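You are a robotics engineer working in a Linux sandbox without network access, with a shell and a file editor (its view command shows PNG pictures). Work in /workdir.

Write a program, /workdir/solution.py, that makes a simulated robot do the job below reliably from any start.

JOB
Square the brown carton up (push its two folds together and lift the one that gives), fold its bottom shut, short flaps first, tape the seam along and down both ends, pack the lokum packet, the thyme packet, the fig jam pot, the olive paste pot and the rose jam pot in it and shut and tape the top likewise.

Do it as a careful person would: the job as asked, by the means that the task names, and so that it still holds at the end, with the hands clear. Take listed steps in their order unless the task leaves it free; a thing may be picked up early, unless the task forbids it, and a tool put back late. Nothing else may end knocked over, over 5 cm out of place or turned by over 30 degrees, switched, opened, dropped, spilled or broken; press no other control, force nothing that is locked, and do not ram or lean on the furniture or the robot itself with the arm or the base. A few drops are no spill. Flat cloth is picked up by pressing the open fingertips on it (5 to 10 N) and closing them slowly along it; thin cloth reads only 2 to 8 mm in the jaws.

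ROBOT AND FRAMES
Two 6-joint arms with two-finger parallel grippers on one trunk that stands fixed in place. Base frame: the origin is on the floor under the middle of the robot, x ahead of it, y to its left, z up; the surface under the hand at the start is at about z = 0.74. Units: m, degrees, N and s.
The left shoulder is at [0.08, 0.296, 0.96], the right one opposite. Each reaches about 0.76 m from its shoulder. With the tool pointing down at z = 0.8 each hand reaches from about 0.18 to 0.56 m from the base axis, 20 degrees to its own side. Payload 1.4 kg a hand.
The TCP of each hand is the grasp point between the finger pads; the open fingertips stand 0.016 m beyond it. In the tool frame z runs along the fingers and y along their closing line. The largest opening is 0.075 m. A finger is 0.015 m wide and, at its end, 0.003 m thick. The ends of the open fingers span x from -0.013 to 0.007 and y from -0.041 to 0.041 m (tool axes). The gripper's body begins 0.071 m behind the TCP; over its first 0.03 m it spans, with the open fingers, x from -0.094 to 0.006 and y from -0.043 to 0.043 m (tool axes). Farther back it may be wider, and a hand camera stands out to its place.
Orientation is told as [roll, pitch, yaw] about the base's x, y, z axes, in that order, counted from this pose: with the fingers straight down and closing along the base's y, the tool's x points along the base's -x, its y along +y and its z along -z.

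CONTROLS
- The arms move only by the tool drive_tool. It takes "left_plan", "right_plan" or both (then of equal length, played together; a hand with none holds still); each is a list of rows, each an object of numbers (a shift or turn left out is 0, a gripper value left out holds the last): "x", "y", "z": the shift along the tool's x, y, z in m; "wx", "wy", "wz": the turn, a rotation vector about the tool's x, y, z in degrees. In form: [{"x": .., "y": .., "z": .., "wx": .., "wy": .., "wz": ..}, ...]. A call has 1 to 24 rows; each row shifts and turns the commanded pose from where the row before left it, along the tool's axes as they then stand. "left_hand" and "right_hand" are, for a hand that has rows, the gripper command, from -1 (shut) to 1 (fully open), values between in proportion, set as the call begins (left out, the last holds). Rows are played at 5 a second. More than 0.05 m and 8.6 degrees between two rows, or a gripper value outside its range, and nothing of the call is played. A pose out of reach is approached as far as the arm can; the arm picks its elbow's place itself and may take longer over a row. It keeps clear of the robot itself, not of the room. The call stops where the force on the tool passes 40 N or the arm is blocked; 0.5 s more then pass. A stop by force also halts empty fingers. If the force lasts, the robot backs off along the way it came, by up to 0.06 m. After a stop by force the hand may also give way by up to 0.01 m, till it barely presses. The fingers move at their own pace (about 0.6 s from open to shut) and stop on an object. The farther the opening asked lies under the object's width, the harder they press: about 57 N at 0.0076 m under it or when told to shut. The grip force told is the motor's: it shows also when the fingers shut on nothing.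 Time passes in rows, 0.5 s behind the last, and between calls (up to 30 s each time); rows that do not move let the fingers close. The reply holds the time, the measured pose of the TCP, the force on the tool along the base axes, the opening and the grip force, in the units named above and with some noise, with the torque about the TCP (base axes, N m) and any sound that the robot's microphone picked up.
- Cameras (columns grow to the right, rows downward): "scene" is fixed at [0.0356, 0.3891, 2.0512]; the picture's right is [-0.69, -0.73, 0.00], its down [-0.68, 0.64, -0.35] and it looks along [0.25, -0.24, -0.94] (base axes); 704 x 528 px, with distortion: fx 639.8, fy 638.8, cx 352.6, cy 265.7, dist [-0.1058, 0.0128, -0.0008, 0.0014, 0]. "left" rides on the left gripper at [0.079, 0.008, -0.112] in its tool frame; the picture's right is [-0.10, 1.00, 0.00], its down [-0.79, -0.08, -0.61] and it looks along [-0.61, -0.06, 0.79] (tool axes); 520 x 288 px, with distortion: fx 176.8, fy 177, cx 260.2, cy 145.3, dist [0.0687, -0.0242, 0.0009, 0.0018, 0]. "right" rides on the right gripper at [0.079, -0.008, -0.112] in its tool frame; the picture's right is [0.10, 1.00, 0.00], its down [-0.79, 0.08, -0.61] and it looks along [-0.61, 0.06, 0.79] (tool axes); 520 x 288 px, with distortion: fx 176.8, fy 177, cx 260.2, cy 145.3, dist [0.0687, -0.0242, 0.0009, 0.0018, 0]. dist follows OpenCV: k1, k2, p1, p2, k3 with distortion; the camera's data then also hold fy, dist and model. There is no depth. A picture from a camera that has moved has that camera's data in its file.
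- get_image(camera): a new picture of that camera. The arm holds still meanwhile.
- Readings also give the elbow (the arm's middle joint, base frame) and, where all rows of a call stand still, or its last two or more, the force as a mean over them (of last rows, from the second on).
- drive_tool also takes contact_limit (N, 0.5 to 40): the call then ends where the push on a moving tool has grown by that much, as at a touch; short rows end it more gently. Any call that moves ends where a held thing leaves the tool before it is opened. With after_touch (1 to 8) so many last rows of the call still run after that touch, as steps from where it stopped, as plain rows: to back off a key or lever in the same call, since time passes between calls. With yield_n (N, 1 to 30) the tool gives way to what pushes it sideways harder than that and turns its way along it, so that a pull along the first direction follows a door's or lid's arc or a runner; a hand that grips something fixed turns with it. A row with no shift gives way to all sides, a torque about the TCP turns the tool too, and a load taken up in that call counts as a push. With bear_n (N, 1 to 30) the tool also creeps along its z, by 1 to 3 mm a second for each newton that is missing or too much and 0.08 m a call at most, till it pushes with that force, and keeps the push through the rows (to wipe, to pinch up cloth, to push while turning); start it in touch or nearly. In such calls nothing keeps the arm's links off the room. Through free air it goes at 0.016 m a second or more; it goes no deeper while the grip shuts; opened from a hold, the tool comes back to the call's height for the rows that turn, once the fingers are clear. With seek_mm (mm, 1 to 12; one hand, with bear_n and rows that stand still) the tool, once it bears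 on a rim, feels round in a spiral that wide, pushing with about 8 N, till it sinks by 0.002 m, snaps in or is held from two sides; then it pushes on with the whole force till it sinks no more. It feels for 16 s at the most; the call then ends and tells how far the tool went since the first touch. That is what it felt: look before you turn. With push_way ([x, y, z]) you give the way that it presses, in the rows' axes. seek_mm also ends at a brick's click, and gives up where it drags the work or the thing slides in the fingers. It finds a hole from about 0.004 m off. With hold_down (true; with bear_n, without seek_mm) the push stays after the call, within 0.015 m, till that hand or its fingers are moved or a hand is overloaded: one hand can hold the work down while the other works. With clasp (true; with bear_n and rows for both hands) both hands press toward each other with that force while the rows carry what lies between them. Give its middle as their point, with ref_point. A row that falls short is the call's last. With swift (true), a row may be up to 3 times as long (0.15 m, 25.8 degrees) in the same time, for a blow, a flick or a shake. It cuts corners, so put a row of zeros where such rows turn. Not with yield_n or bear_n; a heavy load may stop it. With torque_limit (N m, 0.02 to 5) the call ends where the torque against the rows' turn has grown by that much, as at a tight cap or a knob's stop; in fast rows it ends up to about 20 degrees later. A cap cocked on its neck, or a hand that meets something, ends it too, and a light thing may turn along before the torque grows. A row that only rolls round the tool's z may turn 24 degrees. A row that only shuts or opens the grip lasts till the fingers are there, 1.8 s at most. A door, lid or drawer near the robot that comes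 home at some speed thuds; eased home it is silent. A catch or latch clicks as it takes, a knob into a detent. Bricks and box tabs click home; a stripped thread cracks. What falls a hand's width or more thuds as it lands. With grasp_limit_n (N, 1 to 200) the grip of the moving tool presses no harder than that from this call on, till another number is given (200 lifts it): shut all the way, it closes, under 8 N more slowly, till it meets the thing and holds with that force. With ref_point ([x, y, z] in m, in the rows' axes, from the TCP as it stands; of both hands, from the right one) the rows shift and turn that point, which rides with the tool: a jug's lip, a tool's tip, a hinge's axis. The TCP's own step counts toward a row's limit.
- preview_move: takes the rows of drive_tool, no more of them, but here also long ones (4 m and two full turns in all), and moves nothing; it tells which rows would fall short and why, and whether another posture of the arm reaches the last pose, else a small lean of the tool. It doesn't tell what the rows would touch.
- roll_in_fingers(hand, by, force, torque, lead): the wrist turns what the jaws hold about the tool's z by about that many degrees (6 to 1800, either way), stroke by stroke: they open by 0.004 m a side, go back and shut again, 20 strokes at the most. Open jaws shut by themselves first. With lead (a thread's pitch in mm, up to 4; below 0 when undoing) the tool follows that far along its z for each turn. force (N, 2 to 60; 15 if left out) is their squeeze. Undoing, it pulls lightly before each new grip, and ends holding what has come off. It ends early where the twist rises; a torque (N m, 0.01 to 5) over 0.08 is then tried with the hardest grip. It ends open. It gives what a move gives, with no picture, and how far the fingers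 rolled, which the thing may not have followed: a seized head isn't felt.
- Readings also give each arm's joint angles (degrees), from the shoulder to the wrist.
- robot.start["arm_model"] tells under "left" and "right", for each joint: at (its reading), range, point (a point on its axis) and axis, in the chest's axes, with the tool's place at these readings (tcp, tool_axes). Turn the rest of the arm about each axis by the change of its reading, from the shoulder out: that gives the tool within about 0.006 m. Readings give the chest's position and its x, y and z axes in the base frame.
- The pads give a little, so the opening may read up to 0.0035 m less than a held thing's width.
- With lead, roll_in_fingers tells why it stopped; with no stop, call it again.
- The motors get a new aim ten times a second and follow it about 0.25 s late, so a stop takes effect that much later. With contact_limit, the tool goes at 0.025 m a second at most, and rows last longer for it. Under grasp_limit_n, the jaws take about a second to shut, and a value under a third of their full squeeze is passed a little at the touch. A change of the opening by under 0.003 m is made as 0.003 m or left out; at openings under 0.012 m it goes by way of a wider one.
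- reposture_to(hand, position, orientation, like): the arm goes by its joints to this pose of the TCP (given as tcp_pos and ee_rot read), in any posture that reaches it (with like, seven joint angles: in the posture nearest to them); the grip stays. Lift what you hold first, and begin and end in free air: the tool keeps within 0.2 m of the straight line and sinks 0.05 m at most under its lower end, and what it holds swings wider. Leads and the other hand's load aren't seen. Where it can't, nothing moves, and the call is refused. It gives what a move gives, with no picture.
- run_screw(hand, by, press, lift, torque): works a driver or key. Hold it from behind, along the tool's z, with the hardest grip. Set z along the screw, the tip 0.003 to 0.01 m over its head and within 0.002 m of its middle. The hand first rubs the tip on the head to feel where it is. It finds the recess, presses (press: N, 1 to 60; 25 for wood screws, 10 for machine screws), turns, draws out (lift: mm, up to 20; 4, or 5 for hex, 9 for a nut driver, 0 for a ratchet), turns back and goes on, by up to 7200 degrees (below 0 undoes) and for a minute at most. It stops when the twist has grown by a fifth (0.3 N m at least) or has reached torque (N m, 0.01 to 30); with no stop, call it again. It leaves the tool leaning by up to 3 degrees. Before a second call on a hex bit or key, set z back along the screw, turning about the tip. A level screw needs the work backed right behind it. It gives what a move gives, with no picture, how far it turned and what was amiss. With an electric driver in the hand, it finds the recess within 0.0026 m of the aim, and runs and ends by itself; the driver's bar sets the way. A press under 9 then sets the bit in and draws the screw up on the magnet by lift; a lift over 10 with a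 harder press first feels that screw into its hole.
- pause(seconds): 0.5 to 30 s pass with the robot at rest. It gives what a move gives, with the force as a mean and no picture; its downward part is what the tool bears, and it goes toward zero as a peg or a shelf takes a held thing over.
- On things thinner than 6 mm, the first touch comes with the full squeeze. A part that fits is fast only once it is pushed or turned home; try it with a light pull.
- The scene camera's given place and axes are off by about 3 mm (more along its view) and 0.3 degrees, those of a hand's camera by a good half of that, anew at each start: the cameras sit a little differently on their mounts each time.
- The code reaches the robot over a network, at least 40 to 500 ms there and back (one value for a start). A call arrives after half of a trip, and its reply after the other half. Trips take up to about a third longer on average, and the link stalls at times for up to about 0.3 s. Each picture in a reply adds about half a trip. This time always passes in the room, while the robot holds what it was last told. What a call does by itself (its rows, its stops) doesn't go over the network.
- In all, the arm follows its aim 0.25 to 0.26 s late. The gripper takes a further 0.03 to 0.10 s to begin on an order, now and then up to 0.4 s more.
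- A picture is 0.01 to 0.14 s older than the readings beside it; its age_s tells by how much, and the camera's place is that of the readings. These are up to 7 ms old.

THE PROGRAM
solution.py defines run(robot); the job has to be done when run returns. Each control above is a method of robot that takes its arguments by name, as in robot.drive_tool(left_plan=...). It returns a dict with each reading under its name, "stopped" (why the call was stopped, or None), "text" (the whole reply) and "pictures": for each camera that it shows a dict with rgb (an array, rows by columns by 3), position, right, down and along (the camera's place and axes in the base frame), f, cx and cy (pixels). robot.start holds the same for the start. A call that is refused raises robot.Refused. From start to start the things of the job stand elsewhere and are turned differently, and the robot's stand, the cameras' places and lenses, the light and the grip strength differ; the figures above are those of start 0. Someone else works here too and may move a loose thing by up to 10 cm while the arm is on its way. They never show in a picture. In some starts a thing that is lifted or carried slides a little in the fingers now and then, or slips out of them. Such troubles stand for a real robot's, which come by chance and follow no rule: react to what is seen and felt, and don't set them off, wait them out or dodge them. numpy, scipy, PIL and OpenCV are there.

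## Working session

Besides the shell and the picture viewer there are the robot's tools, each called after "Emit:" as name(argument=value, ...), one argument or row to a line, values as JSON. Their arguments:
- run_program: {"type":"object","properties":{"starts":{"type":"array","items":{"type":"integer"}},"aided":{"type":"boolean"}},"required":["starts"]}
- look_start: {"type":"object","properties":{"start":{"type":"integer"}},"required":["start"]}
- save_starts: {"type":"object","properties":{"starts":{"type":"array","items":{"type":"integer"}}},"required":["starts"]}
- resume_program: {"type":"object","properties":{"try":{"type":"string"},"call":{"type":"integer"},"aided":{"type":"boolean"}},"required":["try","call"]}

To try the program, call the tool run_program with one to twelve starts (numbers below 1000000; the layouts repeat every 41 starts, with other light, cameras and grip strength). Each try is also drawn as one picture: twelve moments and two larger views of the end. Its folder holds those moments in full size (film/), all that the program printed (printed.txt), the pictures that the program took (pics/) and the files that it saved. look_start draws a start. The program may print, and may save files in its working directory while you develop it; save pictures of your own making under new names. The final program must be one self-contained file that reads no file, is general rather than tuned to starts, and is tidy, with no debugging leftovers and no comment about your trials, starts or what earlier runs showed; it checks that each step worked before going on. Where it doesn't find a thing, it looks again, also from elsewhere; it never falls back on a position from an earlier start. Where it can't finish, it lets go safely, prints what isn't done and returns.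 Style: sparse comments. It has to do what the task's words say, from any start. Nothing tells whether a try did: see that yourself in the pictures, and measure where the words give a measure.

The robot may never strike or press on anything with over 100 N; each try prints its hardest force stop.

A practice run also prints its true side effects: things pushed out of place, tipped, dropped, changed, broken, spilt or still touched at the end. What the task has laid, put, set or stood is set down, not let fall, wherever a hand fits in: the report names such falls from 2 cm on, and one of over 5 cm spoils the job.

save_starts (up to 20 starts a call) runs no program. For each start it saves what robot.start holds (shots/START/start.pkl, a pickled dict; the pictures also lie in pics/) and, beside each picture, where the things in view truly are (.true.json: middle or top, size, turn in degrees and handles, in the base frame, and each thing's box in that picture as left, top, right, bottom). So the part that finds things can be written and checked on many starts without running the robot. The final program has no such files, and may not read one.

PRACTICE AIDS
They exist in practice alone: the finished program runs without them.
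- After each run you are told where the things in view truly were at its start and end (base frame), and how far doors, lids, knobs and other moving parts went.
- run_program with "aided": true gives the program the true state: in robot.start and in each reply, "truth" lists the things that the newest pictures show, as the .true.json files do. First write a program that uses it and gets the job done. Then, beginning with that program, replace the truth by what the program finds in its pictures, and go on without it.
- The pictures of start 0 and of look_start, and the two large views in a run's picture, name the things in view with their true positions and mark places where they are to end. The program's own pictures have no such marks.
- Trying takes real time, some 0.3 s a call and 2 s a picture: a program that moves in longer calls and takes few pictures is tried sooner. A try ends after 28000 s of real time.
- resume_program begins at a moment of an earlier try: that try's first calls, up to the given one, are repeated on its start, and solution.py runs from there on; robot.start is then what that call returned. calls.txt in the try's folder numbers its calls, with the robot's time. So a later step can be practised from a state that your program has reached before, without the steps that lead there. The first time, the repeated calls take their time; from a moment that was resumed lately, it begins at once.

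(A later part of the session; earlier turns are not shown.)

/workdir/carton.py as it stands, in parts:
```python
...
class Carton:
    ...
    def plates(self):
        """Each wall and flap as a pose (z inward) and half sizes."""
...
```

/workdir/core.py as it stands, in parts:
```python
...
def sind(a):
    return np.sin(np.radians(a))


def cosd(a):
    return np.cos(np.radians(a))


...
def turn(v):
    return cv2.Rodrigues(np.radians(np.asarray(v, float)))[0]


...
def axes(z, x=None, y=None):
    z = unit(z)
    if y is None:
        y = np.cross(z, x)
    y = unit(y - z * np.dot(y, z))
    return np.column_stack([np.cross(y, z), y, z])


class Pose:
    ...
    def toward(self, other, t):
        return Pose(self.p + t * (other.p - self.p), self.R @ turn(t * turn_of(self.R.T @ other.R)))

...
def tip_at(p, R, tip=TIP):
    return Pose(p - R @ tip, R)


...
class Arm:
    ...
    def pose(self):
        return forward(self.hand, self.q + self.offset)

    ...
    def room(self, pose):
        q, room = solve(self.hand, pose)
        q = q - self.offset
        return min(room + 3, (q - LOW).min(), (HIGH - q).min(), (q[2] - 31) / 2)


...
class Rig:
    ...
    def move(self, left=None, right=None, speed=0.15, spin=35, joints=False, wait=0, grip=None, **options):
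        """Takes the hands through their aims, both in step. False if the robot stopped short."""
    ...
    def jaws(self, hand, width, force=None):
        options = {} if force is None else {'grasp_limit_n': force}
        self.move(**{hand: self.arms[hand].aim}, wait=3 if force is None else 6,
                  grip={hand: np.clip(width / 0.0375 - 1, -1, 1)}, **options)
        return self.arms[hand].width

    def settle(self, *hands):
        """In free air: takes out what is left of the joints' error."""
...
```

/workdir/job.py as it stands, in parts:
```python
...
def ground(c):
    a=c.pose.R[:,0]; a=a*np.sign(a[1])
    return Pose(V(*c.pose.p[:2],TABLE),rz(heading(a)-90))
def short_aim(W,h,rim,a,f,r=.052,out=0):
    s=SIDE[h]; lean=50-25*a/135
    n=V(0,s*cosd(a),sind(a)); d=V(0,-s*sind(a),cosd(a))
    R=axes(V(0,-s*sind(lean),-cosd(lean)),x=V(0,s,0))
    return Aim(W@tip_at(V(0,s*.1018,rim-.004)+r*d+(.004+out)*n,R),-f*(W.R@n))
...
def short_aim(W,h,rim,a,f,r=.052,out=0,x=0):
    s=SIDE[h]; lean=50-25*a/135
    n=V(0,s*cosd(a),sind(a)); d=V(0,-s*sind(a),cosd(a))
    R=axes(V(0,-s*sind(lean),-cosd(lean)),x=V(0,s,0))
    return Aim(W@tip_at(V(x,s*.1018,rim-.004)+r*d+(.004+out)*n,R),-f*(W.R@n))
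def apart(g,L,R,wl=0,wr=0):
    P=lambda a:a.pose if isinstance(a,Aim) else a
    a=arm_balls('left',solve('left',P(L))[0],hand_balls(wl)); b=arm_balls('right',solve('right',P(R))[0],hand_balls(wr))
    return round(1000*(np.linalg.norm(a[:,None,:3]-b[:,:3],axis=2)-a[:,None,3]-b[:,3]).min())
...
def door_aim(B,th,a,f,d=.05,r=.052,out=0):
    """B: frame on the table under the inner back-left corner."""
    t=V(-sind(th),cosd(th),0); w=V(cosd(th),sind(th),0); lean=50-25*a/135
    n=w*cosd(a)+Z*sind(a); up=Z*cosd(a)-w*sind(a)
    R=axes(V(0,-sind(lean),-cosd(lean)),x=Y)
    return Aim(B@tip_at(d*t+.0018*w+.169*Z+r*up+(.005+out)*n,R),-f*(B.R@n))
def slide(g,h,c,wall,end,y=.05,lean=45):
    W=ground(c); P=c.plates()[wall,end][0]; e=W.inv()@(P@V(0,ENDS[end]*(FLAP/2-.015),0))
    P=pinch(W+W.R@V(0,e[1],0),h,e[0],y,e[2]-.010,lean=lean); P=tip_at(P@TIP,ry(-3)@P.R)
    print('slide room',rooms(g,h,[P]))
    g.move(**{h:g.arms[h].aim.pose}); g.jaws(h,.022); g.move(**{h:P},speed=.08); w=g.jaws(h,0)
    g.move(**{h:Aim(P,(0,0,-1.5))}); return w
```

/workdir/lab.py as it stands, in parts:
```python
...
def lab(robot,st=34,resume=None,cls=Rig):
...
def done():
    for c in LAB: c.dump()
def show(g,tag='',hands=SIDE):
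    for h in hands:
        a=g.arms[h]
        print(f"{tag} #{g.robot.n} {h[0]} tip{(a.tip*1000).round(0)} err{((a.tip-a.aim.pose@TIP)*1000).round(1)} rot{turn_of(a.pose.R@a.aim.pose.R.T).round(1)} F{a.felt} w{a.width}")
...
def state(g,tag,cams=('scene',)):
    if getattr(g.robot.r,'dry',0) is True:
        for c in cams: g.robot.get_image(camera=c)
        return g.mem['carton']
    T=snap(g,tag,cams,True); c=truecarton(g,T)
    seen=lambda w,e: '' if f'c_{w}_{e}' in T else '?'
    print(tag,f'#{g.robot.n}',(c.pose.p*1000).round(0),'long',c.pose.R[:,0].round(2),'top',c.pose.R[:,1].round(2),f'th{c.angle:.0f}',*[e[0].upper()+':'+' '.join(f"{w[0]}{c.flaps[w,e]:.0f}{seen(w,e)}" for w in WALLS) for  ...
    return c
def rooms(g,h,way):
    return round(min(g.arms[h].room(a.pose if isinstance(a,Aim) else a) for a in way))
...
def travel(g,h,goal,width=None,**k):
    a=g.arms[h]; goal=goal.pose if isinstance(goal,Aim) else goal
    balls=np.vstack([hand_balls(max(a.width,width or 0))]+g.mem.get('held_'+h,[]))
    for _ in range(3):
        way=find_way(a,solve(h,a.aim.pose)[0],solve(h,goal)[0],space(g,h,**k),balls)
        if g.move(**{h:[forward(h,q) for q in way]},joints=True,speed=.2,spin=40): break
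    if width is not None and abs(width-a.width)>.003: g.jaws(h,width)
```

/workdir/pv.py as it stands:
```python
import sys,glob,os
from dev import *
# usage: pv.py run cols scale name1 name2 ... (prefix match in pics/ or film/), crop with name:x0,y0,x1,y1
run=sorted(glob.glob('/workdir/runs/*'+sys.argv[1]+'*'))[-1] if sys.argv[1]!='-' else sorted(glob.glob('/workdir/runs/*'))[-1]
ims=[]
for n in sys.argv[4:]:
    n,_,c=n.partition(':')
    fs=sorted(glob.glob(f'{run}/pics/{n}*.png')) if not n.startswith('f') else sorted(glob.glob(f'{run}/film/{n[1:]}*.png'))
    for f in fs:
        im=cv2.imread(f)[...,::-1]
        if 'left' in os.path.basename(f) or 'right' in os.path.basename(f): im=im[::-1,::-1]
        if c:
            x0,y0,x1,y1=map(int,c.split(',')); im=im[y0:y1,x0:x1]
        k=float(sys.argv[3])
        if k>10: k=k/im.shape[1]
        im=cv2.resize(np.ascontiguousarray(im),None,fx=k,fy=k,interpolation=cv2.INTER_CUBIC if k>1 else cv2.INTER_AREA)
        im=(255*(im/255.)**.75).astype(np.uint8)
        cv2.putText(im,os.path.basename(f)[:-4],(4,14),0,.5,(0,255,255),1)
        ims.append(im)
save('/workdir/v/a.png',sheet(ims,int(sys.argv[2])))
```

```bash
cd /workdir; cat >> job.py <<'E'
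def stand(g,c,target,az=3,p0=25,end='bottom',wall='back',L=.244,last=84):
    """target: frame on the table under the middle of the held wall."""
    W=ground(c); P=c.plates()[wall,end][0]; edge=P@V(0,ENDS[end]*FLAP/2,0)
    W=Pose(V(*edge[:2],TABLE),W.R); hgt=edge[2]-TABLE
    Rg=axes(V(cosd(az),sind(az),0),y=-Z)
    def at(p,pitch,gap=0,F=W,lie=None):
        R=ry(pitch)@Rg; return F@tip_at(p+.026*ry(pitch if lie is None else lie)[:,0],R,V(-.003,gap/2,.016))
    e=lambda phi:V(L,0,0)+ry(phi)@V(-L,0,hgt)
    way=[at(e(0)+V(-.05,0,-.008),p0,.05),at(e(0)+V(0,0,-.008),p0,.05)]
    b=at(V(0,0,L),last,F=target); a=at(e(p0-5),p0)
    arc=[a.toward(b,t)+(.008+.03*sind(180*t)+.012*(t<.9))*Z for t in (.25,.5,.75,1)]
    print('rooms',[rooms(g,'right',[w]) for w in way+[a]+arc])
    g.jaws('right',.05); travel(g,'right',way[0]); g.settle('right')
    g.move(right=way[1],speed=.06)
    g.move(right=[at(e(3),p0,.022),at(e(12),p0,.022)],speed=.07,grip=dict(right=.022/.0375-1)); state(g,'s0',['scene','right'])
    g.move(right=a,speed=.07,grip=dict(right=-1),wait=1); show(g,'',['right']); state(g,'s1',['scene','right'])
    g.move(right=arc,wait=1); show(g,'',['right']); state(g,'s2')
    g.move(right=Aim(b,(0,0,-1.5)),speed=.04,wait=1)
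    if getattr(g.robot.r,'dry',0) is True:
        c.pose=Pose(V(0,0,0),target.R@ry(90)@W.R.T@c.pose.R); c.pose.p=target.p+(L-.122)*Z-c.plates()[wall][0].p
    return state(g,'s3')
E
cat > solution.py <<'E'
import sys
sys.path.insert(0,'/workdir')
from job import *
def run(robot):
    g=lab(robot,resume=('029',34)); dry=getattr(robot,'dry',0) is True
    if dry: g.mem['carton'].angle=55; g.mem['carton'].pose=Pose((.446,-.089,.801),rz(-101.5))
    v=g.mem['carton'].pose.R[:,1]
    g.move(left=g.left.aim.pose,right=g.right.aim.pose+V(0,-.03,0))
    g.move(left=[g.left.aim.pose+(-.02*v+.01*Z),g.left.aim.pose+V(-.05,.2,.15)],right=[g.right.aim.pose+V(0,-.02,.02),g.right.aim.pose+V(-.03,-.03,.08)])
    c=state(g,'a')
    c=stand(g,c,Pose((.44,-.12,TABLE)))
    if not dry and (g.right.width<.001 or abs(c.pose.R[2,1])<.95): return done()
    w=slide(g,'right',c,'back','bottom'); c=state(g,'h'); print(w)
    if not dry and w<.001: return done()
    g.move(right=Aim(g.right.aim.pose+V(.03,0,0),(0,0,-1.5)),speed=.05); c=state(g,'i')
    P=c.plates()['back'][0]; W=ground(c); B=Pose(V(*P.p[:2],TABLE)+W.R@V(-.0018,.1,0),W.R)
    A=lambda th,a,f,**k:door_aim(B,th,a,f,d=np.interp(a,(25,45,60,90),(.025,.032,.045,.065)),**k)
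    print([apart(g,A(90,a,0),g.right.aim) for a in range(0,136,15)],rooms(g,'left',[A(90,a,0) for a in range(0,136,15)]),rooms(g,'left',[A(c.angle,0,0,out=.03)]))
    travel(g,'left',A(c.angle,0,0,out=.025),0); g.settle('left')
    g.move(left=[A(c.angle,0,0),A(75,12,4)],speed=.05,wait=1); show(g); c=state(g,'o',['scene','left'])
    for a in (30,60,90):
        g.move(left=[A(85,b,5) for b in range(a-15,a+1,15)],speed=.05,wait=1); show(g,'',['left']); c=state(g,f'c{a}',['scene','left'])
        if not dry and (abs(c.angle-85)>18 or c.flaps['left','bottom']<a-35): return done()
    for a in (90,110,135):
        g.move(left=[A(90,b,4) for b in (min(a,90),a)],speed=.05,wait=3); show(g,'',['left']); c=state(g,f'd{a}',['scene','left'])
        g.move(left=[A(90,b,0) for b in range(a-15,19,-15)],speed=.08,wait=2); c=state(g,f'e{a}',['scene','left'])
        if a<135: g.move(left=[A(90,b,3) for b in range(45,91,15)],speed=.06)
    done()
E
python dry.py | grep -v '^ #'
```

```text
rooms [26, 30, 36, 45, 36, 26, 12]
slide room 26
0.0
[143, 125, 107, 93, 84, 81, 80, 79, 83, 90] 25 28
dry time 62.3
```

Emit:
resume_program(
  try="029_start34",
  call=34,
  aided=true,
)

```text
start 34: the program ran to its end; ended at 97 s after 38 calls; force stops 0; side effects: w carton left bottom is still touched; w carton back bottom is still touched; picture: runs/030_start34/film.png
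truly, at the start (base frame, m): brown carton middle [0.444, -0.048, 0.742], turned -100.0 degrees; lokum packet middle [0.545, 0.395, 0.759], turned -77.0 degrees; brown carton inside top [0.4, -0.04, 0.813], turned -100.0 degrees; thyme packet middle [0.571, 0.278, 0.761], turned -77.0 degrees; fig jam pot middle [0.614, 0.441, 0.765], turned -77.0 degrees; olive paste pot middle [0.632, 0.363, 0.765], turned -77.0 degrees; rose jam pot middle [0.649, 0.285, 0.765], turned -77.0 degrees; brown carton left bottom flap middle [0.368, -0.004, 0.748], turned to 0.0 degrees (shut 90.0, open 0.0); brown carton front bottom flap middle [0.359, -0.033, 0.742], turned to 0.0 degrees (shut 90.0, open 0.0); brown carton back bottom flap middle [0.334, -0.171, 0.751], turned to 0.0 degrees (shut 90.0, open 0.0); brown carton left wall middle [0.449, -0.019, 0.748], turned to 2.0 degrees (shut 90.0, open 0.0); brown carton back wall middle [0.419, -0.186, 0.751], turned to 178.0 degrees (shut 90.0, open 0.0); brown carton left top flap middle [0.53, -0.033, 0.748], turned to 0.0 degrees (shut 90.0, open 0.0); brown carton front top flap middle [0.529, -0.063, 0.742], turned to 0.0 degrees (shut 90.0, open 0.0); brown carton back top flap middle [0.504, -0.201, 0.751], turned to 0.0 degrees (shut 90.0, open 0.0)
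truly, at the end (base frame, m): brown carton middle [0.331, -0.153, 0.861], turned -91.0 degrees; lokum packet middle [0.545, 0.395, 0.759], turned -77.0 degrees; brown carton inside top [0.403, -0.154, 0.906], turned -91.0 degrees; thyme packet middle [0.571, 0.278, 0.761], turned -77.0 degrees; fig jam pot middle [0.614, 0.441, 0.765], turned -77.0 degrees; olive paste pot middle [0.632, 0.363, 0.765], turned -77.0 degrees; rose jam pot middle [0.649, 0.285, 0.765], turned -77.0 degrees; brown carton left bottom flap middle [0.404, -0.045, 0.943], turned to 9.6 degrees (shut 90.0, open 0.0); brown carton back bottom flap middle [0.472, -0.128, 0.948], turned to 0.7 degrees (shut 90.0, open 0.0); brown carton left wall middle [0.402, -0.039, 0.861], turned to 101.2 degrees (shut 90.0, open 0.0); brown carton right bottom flap middle [0.401, -0.243, 0.944], turned to -0.6 degrees (shut 90.0, open 0.0); brown carton back wall middle [0.472, -0.128, 0.861], turned to 78.8 degrees (shut 90.0, open 0.0); brown carton right wall middle [0.401, -0.242, 0.861], turned to 101.2 degrees (shut 90.0, open 0.0); brown carton front bottom flap middle [0.331, -0.153, 0.948], turned to -0.3 degrees (shut 90.0, open 0.0); brown carton left top flap middle [0.402, -0.039, 0.779], turned to -0.1 degrees (shut 90.0, open 0.0); brown carton back top flap middle [0.47, -0.128, 0.775], turned to 3.1 degrees (shut 90.0, open 0.0)
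truly, parts that move: brown carton left bottom flap turns from 90 (shut) to 0 (open) degrees: 0 at the start, 0 to 14.3 on the way, 9.6 at the end; brown carton front bottom flap turns from 90 (shut) to 0 (open) degrees: 0 at the start, -0.6 to 0 on the way, -0.3 at the end; brown carton back bottom flap turns from 90 (shut) to 0 (open) degrees: 0 at the start, -3.3 to 4.8 on the way, 0.7 at the end; brown carton left wall turns from 90 (shut) to 0 (open) degrees: 2 at the start, 2 to 112.6 on the way, 101.2 at the end; brown carton back wall turns from 90 (shut) to 0 (open) degrees: 178 at the start, 67.5 to 178 on the way, 78.8 at the end; brown carton left top flap turns from 90 (shut) to 0 (open) degrees: 0 at the start, -0.1 to 0 on the way, -0.1 at the end; brown carton front top flap turns from 90 (shut) to 0 (open) degrees: 0 at the start, 0 to 0.5 on the way, 0.5 at the end; brown carton back top flap turns from 90 (shut) to 0 (open) degrees: 0 at the start, -0.1 to 3.1 on the way, 3.1 at the end
a #37 [446. -89. 801.] long [-0.2  -0.98 -0.  ] top [ 0.98 -0.2  -0.  ] th55 B:f-0 r1 b-1 l0 T:f0? r-0? b0 l0 
rooms [26, 31, 36, 45, 36, 26, 12]
s0 #45 [458. -92. 823.] long [-0.2  -0.98  0.  ] top [ 0.96 -0.2  -0.2 ] th55 B:f-0 r1 b-1 l0 T:f0? r-0 b0 l0 
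 #46 r tip[ 397. -121.  927.] err[ 0.7 -1.5  0.1] rot[ 0.  -0.6 -0.3] F[-0.1  0.6 -3.2] w0.0024
s1 #48 [469. -89. 835.] long [-0.2  -0.98 -0.  ] top [ 0.92 -0.19 -0.36] th53 B:f-0 r1 b-3 l0 T:f0? r0 b0 l0? 
 #49 r tip[ 448. -121.  964.] err[ 5.  -0.8 -2.3] rot[ 0.  -0.7  0.1] F[-5.7 -3.6 -3.4] w0.0024
s2 #50 [403. -69. 869.] long [ 0. -1.  0.] top [ 0.15 -0.   -0.99] th53 B:f-0 r1 b-2 l0 T:f0? r0 b0 l0? 
s3 #52 [397. -67. 863.] long [ 0. -1.  0.] top [ 0.02 -0.   -1.  ] th51 B:f-0 r-1 b5 l0 T:f0? r0 b0 l0? 
slide room 27
h #58 [393. -75. 862.] long [ 0. -1. -0.] top [ 0.  0. -1.] th50 B:f-0 r-1 b3 l0 T:f0? r0 b-0 l0? 
0.0024
i #60 [411. -74. 864.] long [ 0. -1. -0.] top [-0.06  0.   -1.  ] th50 B:f-0 r-1 b4 l0 T:f0? r0 b2 l0? 
[135, 116, 98, 82, 71, 66, 66, 66, 70, 73] 21 23
 #64 l tip[438. -20. 958.] err[-1.2 -3.7 -3.3] rot[-0.3  0.3 -0.3] F[5.8 2.1 1.5] w0.0
 #64 r tip[ 470. -165.  956.] err[-6.8 -4.  -5.1] rot[-0.3  2.  -0.2] F[-5.1  0.4 -0.1] w0.0024
o #66 [ 397. -107.  863.] long [-0. -1. -0.] top [-0.02  0.   -1.  ] th80 B:f-0 r-1 b2 l12 T:f0? r0? b2 l-0 
 #67 l tip[428. -33. 948.] err[-7.9  2.7 -8.7] rot[ 1.4  2.1 -0.2] F[-7.4  8.4 -2.1] w0.0
c30 #69 [ 399. -130.  863.] long [-0.01 -1.   -0.  ] top [-0.01  0.   -1.  ] th94 B:f-0 r-1 b2 l14 T:f0? r0? b2 l-0 
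 #70 l tip[408. -35. 918.] err[ -8.5  19.8 -21. ] rot[5.  3.5 1.4] F[2.  4.1 3.1] w0.0
c60 #72 [ 402. -141.  861.] long [-0.01 -1.    0.  ] top [-0. -0. -1.] th101 B:f-0 r-1 b1 l10 T:f0? r0? b3 l-0
```

```bash
cd /workdir
cat > solution.py <<'E'
import sys
sys.path.insert(0,'/workdir')
from job import *
def run(robot):
    g=lab(robot,resume=('030',60)); dry=getattr(robot,'dry',0) is True; c=g.mem['carton']
    P=c.plates()['back'][0]; W=ground(c); B=Pose(V(*P.p[:2],TABLE)+W.R@V(-.0018,.1,0),W.R)
    A=lambda a,f,**k:door_aim(B,90,a,f,d=np.interp(a,(30,75),(.056,.068)),r=np.interp(a,(0,45),(.058,.055)),**k)
    print([apart(g,A(a,0),g.right.aim,.075) for a in range(0,136,15)],rooms(g,'left',[A(a,0) for a in range(0,136,15)]),rooms(g,'left',[A(0,0,out=.1)]))
    travel(g,'left',A(0,0,out=.11),.075); g.settle('left')
    g.move(left=[A(0,0,out=.07),A(0,2)],speed=.06,wait=1); show(g); c=state(g,'o',['scene','left'])
    for a in (15,30,60,90):
        g.move(left=[A(b,4.5) for b in range(a-15,a+1,15)],speed=.05,wait=1); show(g,'',['left']); c=state(g,f'c{a}',['scene','left'])
        if not dry and (abs(c.angle-85)>18 or c.flaps['left','bottom']<a-35): return done()
    for a in (90,110,135):
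        g.move(left=[A(b,4) for b in (min(a,90),a)],speed=.05,wait=3); show(g,'',['left']); c=state(g,f'd{a}',['scene','left'])
        g.move(left=[A(b,0) for b in range(a-15,19,-15)],speed=.08,wait=2); c=state(g,f'e{a}',['scene','left'])
        if a<135: g.move(left=[A(b,3) for b in range(45,91,15)],speed=.06)
    done()
E
python dry.py | grep -v '^ #'
```

```text
[135, 115, 96, 79, 66, 58, 56, 57, 54, 56] 21 33
dry time 32.6
```

Emit:
resume_program(
  try="030_start34",
  call=60,
  aided=true,
)

```text
start 34: the program ran to its end; ended at 96 s after 15 calls; force stops 0; side effects: w carton back bottom is still touched; w carton left bottom is still touched; picture: runs/031_start34/film.png
truly, at the start (base frame, m): brown carton middle [0.444, -0.048, 0.742], turned -100.0 degrees; lokum packet middle [0.545, 0.395, 0.759], turned -77.0 degrees; brown carton inside top [0.4, -0.04, 0.813], turned -100.0 degrees; thyme packet middle [0.571, 0.278, 0.761], turned -77.0 degrees; fig jam pot middle [0.614, 0.441, 0.765], turned -77.0 degrees; olive paste pot middle [0.632, 0.363, 0.765], turned -77.0 degrees; rose jam pot middle [0.649, 0.285, 0.765], turned -77.0 degrees; brown carton left bottom flap middle [0.368, -0.004, 0.748], turned to 0.0 degrees (shut 90.0, open 0.0); brown carton front bottom flap middle [0.359, -0.033, 0.742], turned to 0.0 degrees (shut 90.0, open 0.0); brown carton back bottom flap middle [0.334, -0.171, 0.751], turned to 0.0 degrees (shut 90.0, open 0.0); brown carton left wall middle [0.449, -0.019, 0.748], turned to 2.0 degrees (shut 90.0, open 0.0); brown carton back wall middle [0.419, -0.186, 0.751], turned to 178.0 degrees (shut 90.0, open 0.0); brown carton left top flap middle [0.53, -0.033, 0.748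], turned to 0.0 degrees (shut 90.0, open 0.0); brown carton front top flap middle [0.529, -0.063, 0.742], turned to 0.0 degrees (shut 90.0, open 0.0); brown carton back top flap middle [0.504, -0.201, 0.751], turned to 0.0 degrees (shut 90.0, open 0.0)
truly, at the end (base frame, m): brown carton middle [0.333, -0.152, 0.865], turned -92.0 degrees; lokum packet middle [0.545, 0.395, 0.759], turned -77.0 degrees; brown carton inside top [0.406, -0.154, 0.908], turned -92.0 degrees; thyme packet middle [0.571, 0.278, 0.761], turned -77.0 degrees; fig jam pot middle [0.614, 0.441, 0.765], turned -77.0 degrees; olive paste pot middle [0.632, 0.363, 0.765], turned -77.0 degrees; rose jam pot middle [0.649, 0.285, 0.765], turned -77.0 degrees; brown carton left bottom flap middle [0.41, -0.042, 0.946], turned to 2.1 degrees (shut 90.0, open 0.0); brown carton back bottom flap middle [0.476, -0.134, 0.948], turned to 2.9 degrees (shut 90.0, open 0.0); brown carton left wall middle [0.407, -0.041, 0.863], turned to 98.8 degrees (shut 90.0, open 0.0); brown carton right bottom flap middle [0.404, -0.245, 0.946], turned to -0.6 degrees (shut 90.0, open 0.0); brown carton back wall middle [0.476, -0.134, 0.861], turned to 81.2 degrees (shut 90.0, open 0.0); brown carton right wall middle [0.402, -0.244, 0.863], turned to 98.8 degrees (shut 90.0, open 0.0); brown carton front bottom flap middle [0.336, -0.152, 0.952], turned to -0.0 degrees (shut 90.0, open 0.0); brown carton left top flap middle [0.405, -0.041, 0.781], turned to -0.1 degrees (shut 90.0, open 0.0); brown carton back top flap middle [0.471, -0.134, 0.775], turned to 2.9 degrees (shut 90.0, open 0.0)
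truly, parts that move: brown carton left bottom flap turns from 90 (shut) to 0 (open) degrees: 0 at the start, 0 to 2.5 on the way, 2.1 at the end; brown carton front bottom flap turns from 90 (shut) to 0 (open) degrees: 0 at the start, 0 to 0 on the way, -0 at the end; brown carton back bottom flap turns from 90 (shut) to 0 (open) degrees: 0 at the start, -3.3 to 4.8 on the way, 2.9 at the end; brown carton left wall turns from 90 (shut) to 0 (open) degrees: 2 at the start, 2 to 98.8 on the way, 98.8 at the end; brown carton back wall turns from 90 (shut) to 0 (open) degrees: 178 at the start, 81.2 to 178 on the way, 81.2 at the end; brown carton left top flap turns from 90 (shut) to 0 (open) degrees: 0 at the start, -0.1 to 0 on the way, -0.1 at the end; brown carton front top flap turns from 90 (shut) to 0 (open) degrees: 0 at the start, 0 to 0.5 on the way, 0.5 at the end; brown carton back top flap turns from 90 (shut) to 0 (open) degrees: 0 at the start, -0.1 to 2.9 on the way, 2.9 at the end
[135, 115, 96, 79, 66, 58, 56, 57, 54, 56] 21 33
 #64 l tip[409. -16. 971.] err[ 0.7 -4.3  3.7] rot[-0.8 -0.3 -0.1] F[-4.4  4.8 -0.8] w0.0749
 #64 r tip[ 471. -165.  956.] err[-5.4 -3.4 -4.4] rot[-0.3  1.4 -0.1] F[-5.6 -0.2  0.4] w0.0024
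o #66 [ 397. -119.  864.] long [ 0. -1. -0.] top [-0.04  0.   -1.  ] th90 B:f-0 r-1 b3 l2 T:f0? r0? b2 l-0 
 #67 l tip[408. -25. 962.] err[-0.5  1.4 -3.7] rot[0.5 0.9 0.9] F[-4.5  7.8 -2.7] w0.0749
c15 #69 [ 400. -128.  864.] long [-0.01 -1.    0.  ] top [-0.03 -0.   -1.  ] th92 B:f-0 r-1 b3 l2 T:f0? r0? b2 l-0 
 #70 l tip[407. -28. 946.] err[ -1.3  12.2 -13.9] rot[3.  2.4 2.2] F[-3.9  8.4 -1.8] w0.0749
c30 #72 [ 402. -132.  864.] long [-0.01 -1.    0.  ] top [-0.03  0.   -1.  ] th94 B:f-0 r-1 b3 l2 T:f0? r0? b2 l-0 
 #73 l tip[406. -36. 937.] err[ 5.6 26.1 -3.9] rot[4.  1.3 4.3] F[-5.8 12.   3.6] w0.0749
c60 #75 [ 404. -143.  863.] long [-0.03 -1.   -0.  ] top [-0.03  0.   -1.  ] th99 B:f-0 r-1 b3 l2 T:f0? r0? b3 l-0
```

```bash
cd /workdir; python pv.py - 2 800 so_left sc30_left so_scene:300,130,540,330 sc30_scene:300,130,540,330
```

```text
(no output)
```

View /workdir/v/a.png

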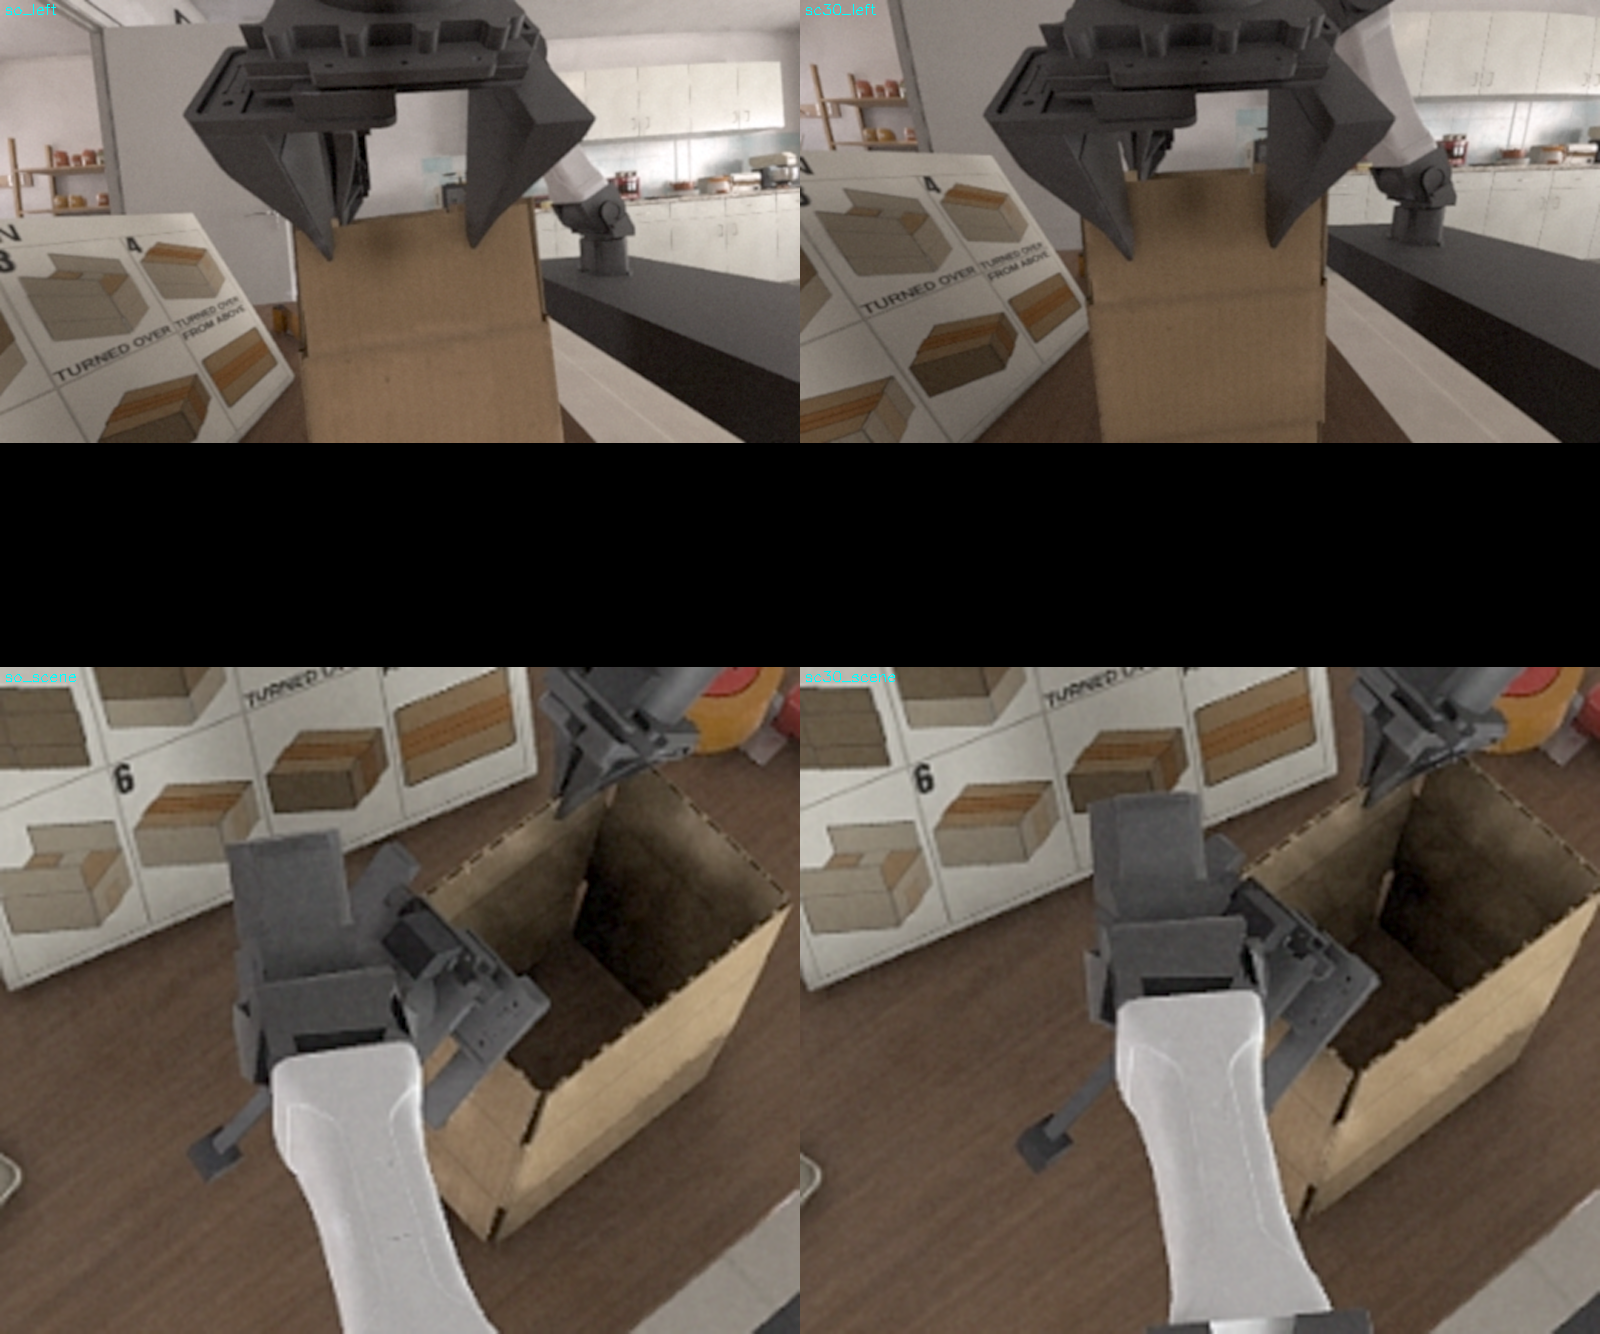

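```bash
cd /workdir
cat >> job.py <<'E'
def flap_grip(c,h,wall,end,y=.05,lean=45,splay=None,out=0,depth=.025):
    """Pinch pose on a long flap of the standing carton."""
    W=ground(c); P=c.plates()[wall][0]; s=SIDE[h]; side=np.sign((W.inv()@P.p)[0]-0)
    a=c.flaps[wall,end] if splay is None else -splay
    H=Pose(P.p+V(0,0,HIGH_WALL/2),W.R@ry(-side*a))
    R=axes(V(0,-s*sind(lean),-cosd(lean)),x=V(0,s,0))
    return H@tip_at(V(0,s*(y+out*.5),FLAP-depth+out),R)
def take_flap(g,h,c,wall,end,**k):
    at=lambda out:flap_grip(c,h,wall,end,out=out,**k)
    print('grip rooms',rooms(g,h,[at(.045)]),rooms(g,h,[at(0)]))
    g.jaws(h,.04); travel(g,h,at(.045)); g.move(**{h:at(0)},speed=.08); w=g.jaws(h,0)
    g.move(**{h:Aim(at(0),(0,0,-1.5))}); return w
def leave(g,h):
    a=g.arms[h]; P=a.aim.pose; g.move(**{h:P}); g.jaws(h,.035); g.move(**{h:P@Pose((0,0,-.02))+V(0,.01*SIDE[h],.028)},speed=.1)
def box(c,wall):
    """Frame on the table under the squared carton's middle, from the held wall."""
    P=c.plates()[wall][0]; W=ground(c); side=np.sign((W.inv()@P.p)[0])
    return Pose(V(*P.p[:2],TABLE)-side*.0718*W.R[:,0],W.R)
def push_aim(W,h,rim,a,f,x=0,r=.058,out=0):
    return short_aim(W,h,rim,a,f,r=r,out=out+.001,x=x)
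E
cat > solution.py <<'E'
import sys
sys.path.insert(0,'/workdir')
from job import *
def run(robot):
    g=lab(robot,resume=('030',52)); dry=getattr(robot,'dry',0) is True; c=g.mem['carton']
    w=take_flap(g,'left',c,'front','bottom'); print(w)
    if not dry and w<.001: return done()
    g.move(left=Aim(flap_grip(c,'left','front','bottom',splay=22),(0,0,-2)),right=Aim(g.right.aim.pose@Pose(R=rx(0)),(0,0,-2)),wait=1); state(g,'a',['scene','left'])
    g.move(left=Aim(flap_grip(c,'left','front','bottom',splay=8),(0,0,-1.5)))
    leave(g,'right'); g.move(right=g.right.aim.pose+V(-.02,-.2,0)); c=state(g,'b')
    shift=V(.34,-.12,0)-c.plates()['front'][0].p*V(1,1,0)
    g.move(left=[g.left.aim.pose+shift,Aim(g.left.aim.pose+shift,(0,0,-2))],speed=.08)
    if dry: c.pose=c.pose+shift
    c=state(g,'c',['scene','left']); W=box(c,'front'); h='right'
    A=lambda a,f,**k:push_aim(W,h,.173,a,f,x=-np.interp(a,(30,75),(.012,.002)),**k)
    print([apart(g,g.left.aim,A(a,0),0,.075) for a in range(0,136,15)],rooms(g,h,[A(a,0) for a in range(0,136,15)]),rooms(g,h,[A(0,0,out=.11)]))
    travel(g,h,A(0,0,out=.11),.075)
    g.move(right=[A(0,0,out=.07),A(0,2)],speed=.06,wait=1); show(g); c=state(g,'o',['scene',h])
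    for a in (15,30,60,90):
        g.move(right=[A(b,4.5) for b in range(a-15,a+1,15)],speed=.05,wait=1); show(g,'',[h]); c=state(g,f'c{a}',['scene',h])
        if not dry and (abs(c.angle-85)>18 or c.flaps[h,'bottom']<a-35): return done()
    for a in (90,110,135):
        g.move(right=[A(b,4) for b in (min(a,90),a)],speed=.05,wait=3); show(g,'',[h]); c=state(g,f'd{a}',['scene',h])
        g.move(right=[A(b,0) for b in range(a-15,19,-15)],speed=.08,wait=2); c=state(g,f'e{a}',['scene',h])
        if a<135: g.move(right=[A(b,3) for b in range(45,91,15)],speed=.06)
    done()
E
python dry.py | grep -v '^ #'
```

```text
grip rooms 35 39
0.0
[142, 122, 103, 86, 72, 64, 63, 62, 58, 60] 12 -10
   TIGHT right call 70 0.5 [ -24.   29.   77.   88.   44. -118.]
   TIGHT right call 71 0.5 [ -24.   29.   77.   88.   44. -118.]
   TIGHT right call 72 0.5 [ -6.  16.  94.  75.  37. -99.]
dry time 53.30000000000001
```

```bash
cd /workdir; cat >> job.py <<'E'
def push_aim(W,h,rim,a,f,x=0,r=.058,out=0,lean=42,spin=0):
    s=SIDE[h]; lean=lean-12*a/135
    n=V(0,s*cosd(a),sind(a)); d=V(0,-s*sind(a),cosd(a))
    R=turn(-s*spin*n)@axes(V(0,-s*sind(lean),-cosd(lean)),x=V(0,s,0))
    return Aim(W@tip_at(V(x,s*.1018,rim-.004)+r*d+(.005+out)*n,R),-f*(W.R@n))
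E
cat > t.py <<'E'
from job import *
arm={h:Arm(h) for h in SIDE}
for h in SIDE: arm[h].offset=V(0,2.2,-2.8,3.5,0,0)
for h in SIDE:
  for x,y in ((.41,-.12),(.41,-.08),(.36,-.12)):
    W=Pose((x,y,TABLE))
    for lean,spin in ((42,0),(42,10),(42,20),(30,10),(50,15)):
      print(h,x,y,lean,spin,[round(arm[h].room(push_aim(W,h,.173,a,0,out=o,lean=lean,spin=spin).pose)) for a,o in ((0,.1),(0,.05),(0,0),(30,0),(60,0),(90,0),(120,0))])
E
python t.py
```

```text
left 0.41 -0.12 42 0 [31, 29, 26, 22, 20, 20, 21]
left 0.41 -0.12 42 10 [36, 35, 32, 26, 20, 16, 14]
left 0.41 -0.12 42 20 [42, 40, 37, 30, 21, 10, -1]
left 0.41 -0.12 30 10 [33, 30, 25, 19, 12, 4, -1]
left 0.41 -0.12 50 15 [41, 40, 38, 31, 24, 18, 15]
left 0.41 -0.08 42 0 [29, 30, 28, 26, 24, 24, 26]
left 0.41 -0.08 42 10 [37, 36, 34, 29, 25, 21, 19]
left 0.41 -0.08 42 20 [43, 42, 40, 33, 25, 16, 10]
left 0.41 -0.08 30 10 [34, 32, 29, 24, 18, 14, 11]
left 0.41 -0.08 50 15 [41, 41, 40, 34, 28, 22, 19]
left 0.36 -0.12 42 0 [37, 36, 33, 29, 28, 27, 29]
left 0.36 -0.12 42 10 [42, 40, 38, 32, 28, 24, 23]
left 0.36 -0.12 42 20 [47, 45, 42, 36, 28, 21, 16]
left 0.36 -0.12 30 10 [38, 35, 31, 26, 21, 16, 15]
left 0.36 -0.12 50 15 [47, 46, 43, 37, 32, 27, 25]
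right 0.41 -0.12 42 0 [-2, 6, 14, 20, 27, 34, 37]
right 0.41 -0.12 42 10 [1, 12, 24, 26, 25, 25, 25]
right 0.41 -0.12 42 20 [-2, 10, 23, 19, 17, 17, 11]
right 0.41 -0.12 30 10 [11, 21, 28, 27, 26, 25, 24]
right 0.41 -0.12 50 15 [-10, 2, 17, 16, 16, 18, 17]
right 0.41 -0.08 42 0 [4, 12, 20, 25, 31, 34, 36]
right 0.41 -0.08 42 10 [9, 21, 33, 32, 30, 29, 28]
right 0.41 -0.08 42 20 [8, 21, 33, 28, 24, 20, 14]
right 0.41 -0.08 30 10 [19, 27, 32, 30, 28, 26, 25]
right 0.41 -0.08 50 15 [0, 14, 28, 26, 25, 23, 21]
right 0.36 -0.12 42 0 [-1, 7, 16, 22, 30, 37, 43]
right 0.36 -0.12 42 10 [-4, 9, 23, 26, 29, 29, 30]
right 0.36 -0.12 42 20 [-8, 7, 22, 19, 18, 19, 18]
right 0.36 -0.12 30 10 [8, 20, 29, 29, 29, 29, 30]
right 0.36 -0.12 50 15 [-16, -2, 14, 15, 17, 19, 22]
```

```bash
cd /workdir; sed -i 's/(.012,.002)),\*\*k)/(.012,.002)),lean=32,spin=8,**k)/' solution.py; python dry.py | grep -v '^ #'
```

```text
grip rooms 35 39
0.0
[108, 93, 78, 66, 57, 53, 55, 54, 54, 58] 26 9
dry time 50.900000000000006
```

Emit:
resume_program(
  try="030_start34",
  call=52,
  aided=true,
)

```text
start 34: the program ran to its end; ended at 127 s after 54 calls; force stops 0; side effects: w carton front bottom is still touched; picture: runs/032_start34/film.png
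truly, at the start (base frame, m): brown carton middle [0.444, -0.048, 0.742], turned -100.0 degrees; lokum packet middle [0.545, 0.395, 0.759], turned -77.0 degrees; brown carton inside top [0.4, -0.04, 0.813], turned -100.0 degrees; thyme packet middle [0.571, 0.278, 0.761], turned -77.0 degrees; fig jam pot middle [0.614, 0.441, 0.765], turned -77.0 degrees; olive paste pot middle [0.632, 0.363, 0.765], turned -77.0 degrees; rose jam pot middle [0.649, 0.285, 0.765], turned -77.0 degrees; brown carton left bottom flap middle [0.368, -0.004, 0.748], turned to 0.0 degrees (shut 90.0, open 0.0); brown carton front bottom flap middle [0.359, -0.033, 0.742], turned to 0.0 degrees (shut 90.0, open 0.0); brown carton back bottom flap middle [0.334, -0.171, 0.751], turned to 0.0 degrees (shut 90.0, open 0.0); brown carton left wall middle [0.449, -0.019, 0.748], turned to 2.0 degrees (shut 90.0, open 0.0); brown carton back wall middle [0.419, -0.186, 0.751], turned to 178.0 degrees (shut 90.0, open 0.0); brown carton left top flap middle [0.53, -0.033, 0.748], turned to 0.0 degrees (shut 90.0, open 0.0); brown carton front top flap middle [0.529, -0.063, 0.742], turned to 0.0 degrees (shut 90.0, open 0.0); brown carton back top flap middle [0.504, -0.201, 0.751], turned to 0.0 degrees (shut 90.0, open 0.0)
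truly, at the end (base frame, m): brown carton middle [0.345, -0.116, 0.861], turned -90.0 degrees; lokum packet middle [0.545, 0.395, 0.759], turned -77.0 degrees; brown carton inside top [0.417, -0.116, 0.906], turned -90.0 degrees; thyme packet middle [0.571, 0.278, 0.761], turned -77.0 degrees; fig jam pot middle [0.614, 0.441, 0.765], turned -77.0 degrees; olive paste pot middle [0.632, 0.363, 0.765], turned -77.0 degrees; rose jam pot middle [0.649, 0.285, 0.765], turned -77.0 degrees; brown carton right bottom flap middle [0.419, -0.186, 0.909], turned to 89.2 degrees (shut 90.0, open 0.0); brown carton front bottom flap middle [0.34, -0.116, 0.947], turned to -8.2 degrees (shut 90.0, open 0.0); brown carton left bottom flap middle [0.417, -0.017, 0.944], turned to -1.1 degrees (shut 90.0, open 0.0); brown carton right wall middle [0.417, -0.221, 0.861], turned to 87.2 degrees (shut 90.0, open 0.0); brown carton back bottom flap middle [0.49, -0.123, 0.948], turned to -1.5 degrees (shut 90.0, open 0.0); brown carton left wall middle [0.417, -0.017, 0.861], turned to 87.2 degrees (shut 90.0, open 0.0); brown carton back wall middle [0.489, -0.123, 0.861], turned to 92.8 degrees (shut 90.0, open 0.0); brown carton right top flap middle [0.417, -0.221, 0.779], turned to 0.0 degrees (shut 90.0, open 0.0); brown carton front top flap middle [0.346, -0.116, 0.775], turned to 0.4 degrees (shut 90.0, open 0.0)
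truly, parts that move: brown carton left bottom flap turns from 90 (shut) to 0 (open) degrees: 0 at the start, -1.1 to 0.2 on the way, -1.1 at the end; brown carton front bottom flap turns from 90 (shut) to 0 (open) degrees: 0 at the start, -20.7 to 1.2 on the way, -8.2 at the end; brown carton back bottom flap turns from 90 (shut) to 0 (open) degrees: 0 at the start, -3.3 to 5 on the way, -1.5 at the end; brown carton left wall turns from 90 (shut) to 0 (open) degrees: 2 at the start, 2 to 89.6 on the way, 87.2 at the end; brown carton back wall turns from 90 (shut) to 0 (open) degrees: 178 at the start, 90.4 to 178 on the way, 92.8 at the end; brown carton left top flap turns from 90 (shut) to 0 (open) degrees: 0 at the start, -0.1 to 0 on the way, -0.1 at the end; brown carton front top flap turns from 90 (shut) to 0 (open) degrees: 0 at the start, -1.2 to 0.5 on the way, 0.4 at the end; brown carton back top flap turns from 90 (shut) to 0 (open) degrees: 0 at the start, 0 to 1.1 on the way, 1.1 at the end
s 35 39
0.0024
a #60 [398. -68. 863.] long [-0. -1.  0.] top [ 0.02 -0.   -1.  ] th50 B:f-21 r-1 b5 l-1 T:f0? r0 b0 l0? 
b #66 [399. -68. 863.] long [-0.01 -1.    0.  ] top [ 0.02 -0.   -1.  ] th51 B:f-7 r-1 b1 l-1 T:f-1 r0? b0 l0? 
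c #69 [ 401. -157.  862.] long [-0.   -1.   -0.01] top [ 0.01  0.01 -1.  ] th51 B:f-8 r-1 b1 l-1 T:f-1 r0 b0? l-0 
[102, 86, 72, 59, 51, 49, 51, 49, 49, 54] 26 11
 #72 l tip[336. -70. 963.] err[2.9 0.  5.2] rot[-0.7 -0.3  0.6] F[-2.5  3.9  2.6] w0.0024
 #72 r tip[ 407. -220.  966.] err[ 2.9 -0.5 -0.9] rot[ 0.6 -0.3  0.1] F[ 3.3 -3.5  2.3] w0.0745
o #74 [ 416. -117.  862.] long [ 0.01 -1.   -0.01] top [-0.    0.01 -1.  ] th87 B:f-8 r5 b1 l-1 T:f-1 r0 b0? l-0 
 #75 r tip[ 409. -204.  965.] err[ 4.1  0.3 -1.2] rot[ 0.5 -0.9  0.4] F[-3.7 -4.  -1.4] w0.0745
c15 #77 [ 416. -114.  862.] long [ 0.01 -1.   -0.01] top [-0.    0.01 -1.  ] th89 B:f-8 r16 b1 l-1 T:f-1 r0 b0? l-0 
 #78 r tip[ 409. -195.  957.] err[ 4.6 -4.3 -4.2] rot[-0.7 -0.7  0.4] F[-4.8 -4.6 -0.6] w0.0745
c30 #80 [ 416. -113.  862.] long [ 0.01 -1.   -0.01] top [-0.    0.01 -1.  ] th90 B:f-8 r26 b1 l-1 T:f-1 r0 b0? l-0 
 #81 r tip[ 409. -170.  936.] err[-2.2 -3.  -6.2] rot[-0.4  1.2  0.1] F[-5.8 -3.4 -0.9] w0.0745
c60 #83 [ 417. -113.  862.] long [ 0.01 -1.   -0.01] top [-0.    0.01 -1.  ] th90 B:f-8 r61 b1 l-1 T:f-1 r0 b0 l-0 
 #84 r tip[ 410. -164.  908.] err[-4.8 -7.5 -5.9] rot[-1.2  1.5 -0.1] F[-4.3 -1.8  1.9] w0.0745
c90 #86 [ 417. -112.  862.] long [ 0.01 -1.   -0.  ] top [-0.  0. -1.] th89 B:f-8 r99 b1 l-1 T:f-1? r0 b1 l-0 
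 #87 r tip[ 410. -164.  908.] err[-4.5 -7.  -5.9] rot[-1.3  1.6 -0.1] F[-4.5 -1.7  2. ] w0.0745
d90 #89 [ 417. -112.  862.] long [ 0.01 -1.   -0.  ] top [-0.  0. -1.] th89 B:f-8 r99 b1 l-1 T:f-1? r0 b1 l-0? 
e90 #92 [ 417. -116.  862.] long [ 0.01 -1.   -0.  ] top [ 0.  0. -1.] th87 B:f-8 r59 b-0 l-1 T:f-1 r0 b1? l-0 
 #94 r tip[ 413. -165.  892.] err[-1.7 -6.3 -2.1] rot[-1.   0.3 -0.1] F[-3.6 -1.   4.2] w0.0745
d110 #96 [ 418. -117.  862.] long [ 0.01 -1.   -0.  ] top [ 0.  0. -1.] th87 B:f-8 r116 b-2 l-1 T:f-1 r0 b1 l-0? 
e110 #99 [ 418. -117.  862.] long [ 0.01 -1.   -0.  ] top [ 0.  0. -1.] th87 B:f-8 r84 b-2 l-1 T:f-1 r0 b1? l-0? 
 #101 r tip[ 414. -171.  871.] err[-0.1 -0.4 -0.9] rot[ 0.2  0.1 -0.8] F[-3.3  2.6  3.5] w0.0745
d135 #103 [ 417. -120.  861.] long [ 0. -1. -0.] top [ 0.  0. -1.] th86 B:f-8 r134 b-2 l-1 T:f-1? r0 b1 l-0? 
e135 #106 [ 417. -119.  861.] long [ 0. -1. -0.] top [ 0.  0. -1.] th87 B:f-8 r89 b-2 l-1 T:f0 r0 b1? l-0?
```

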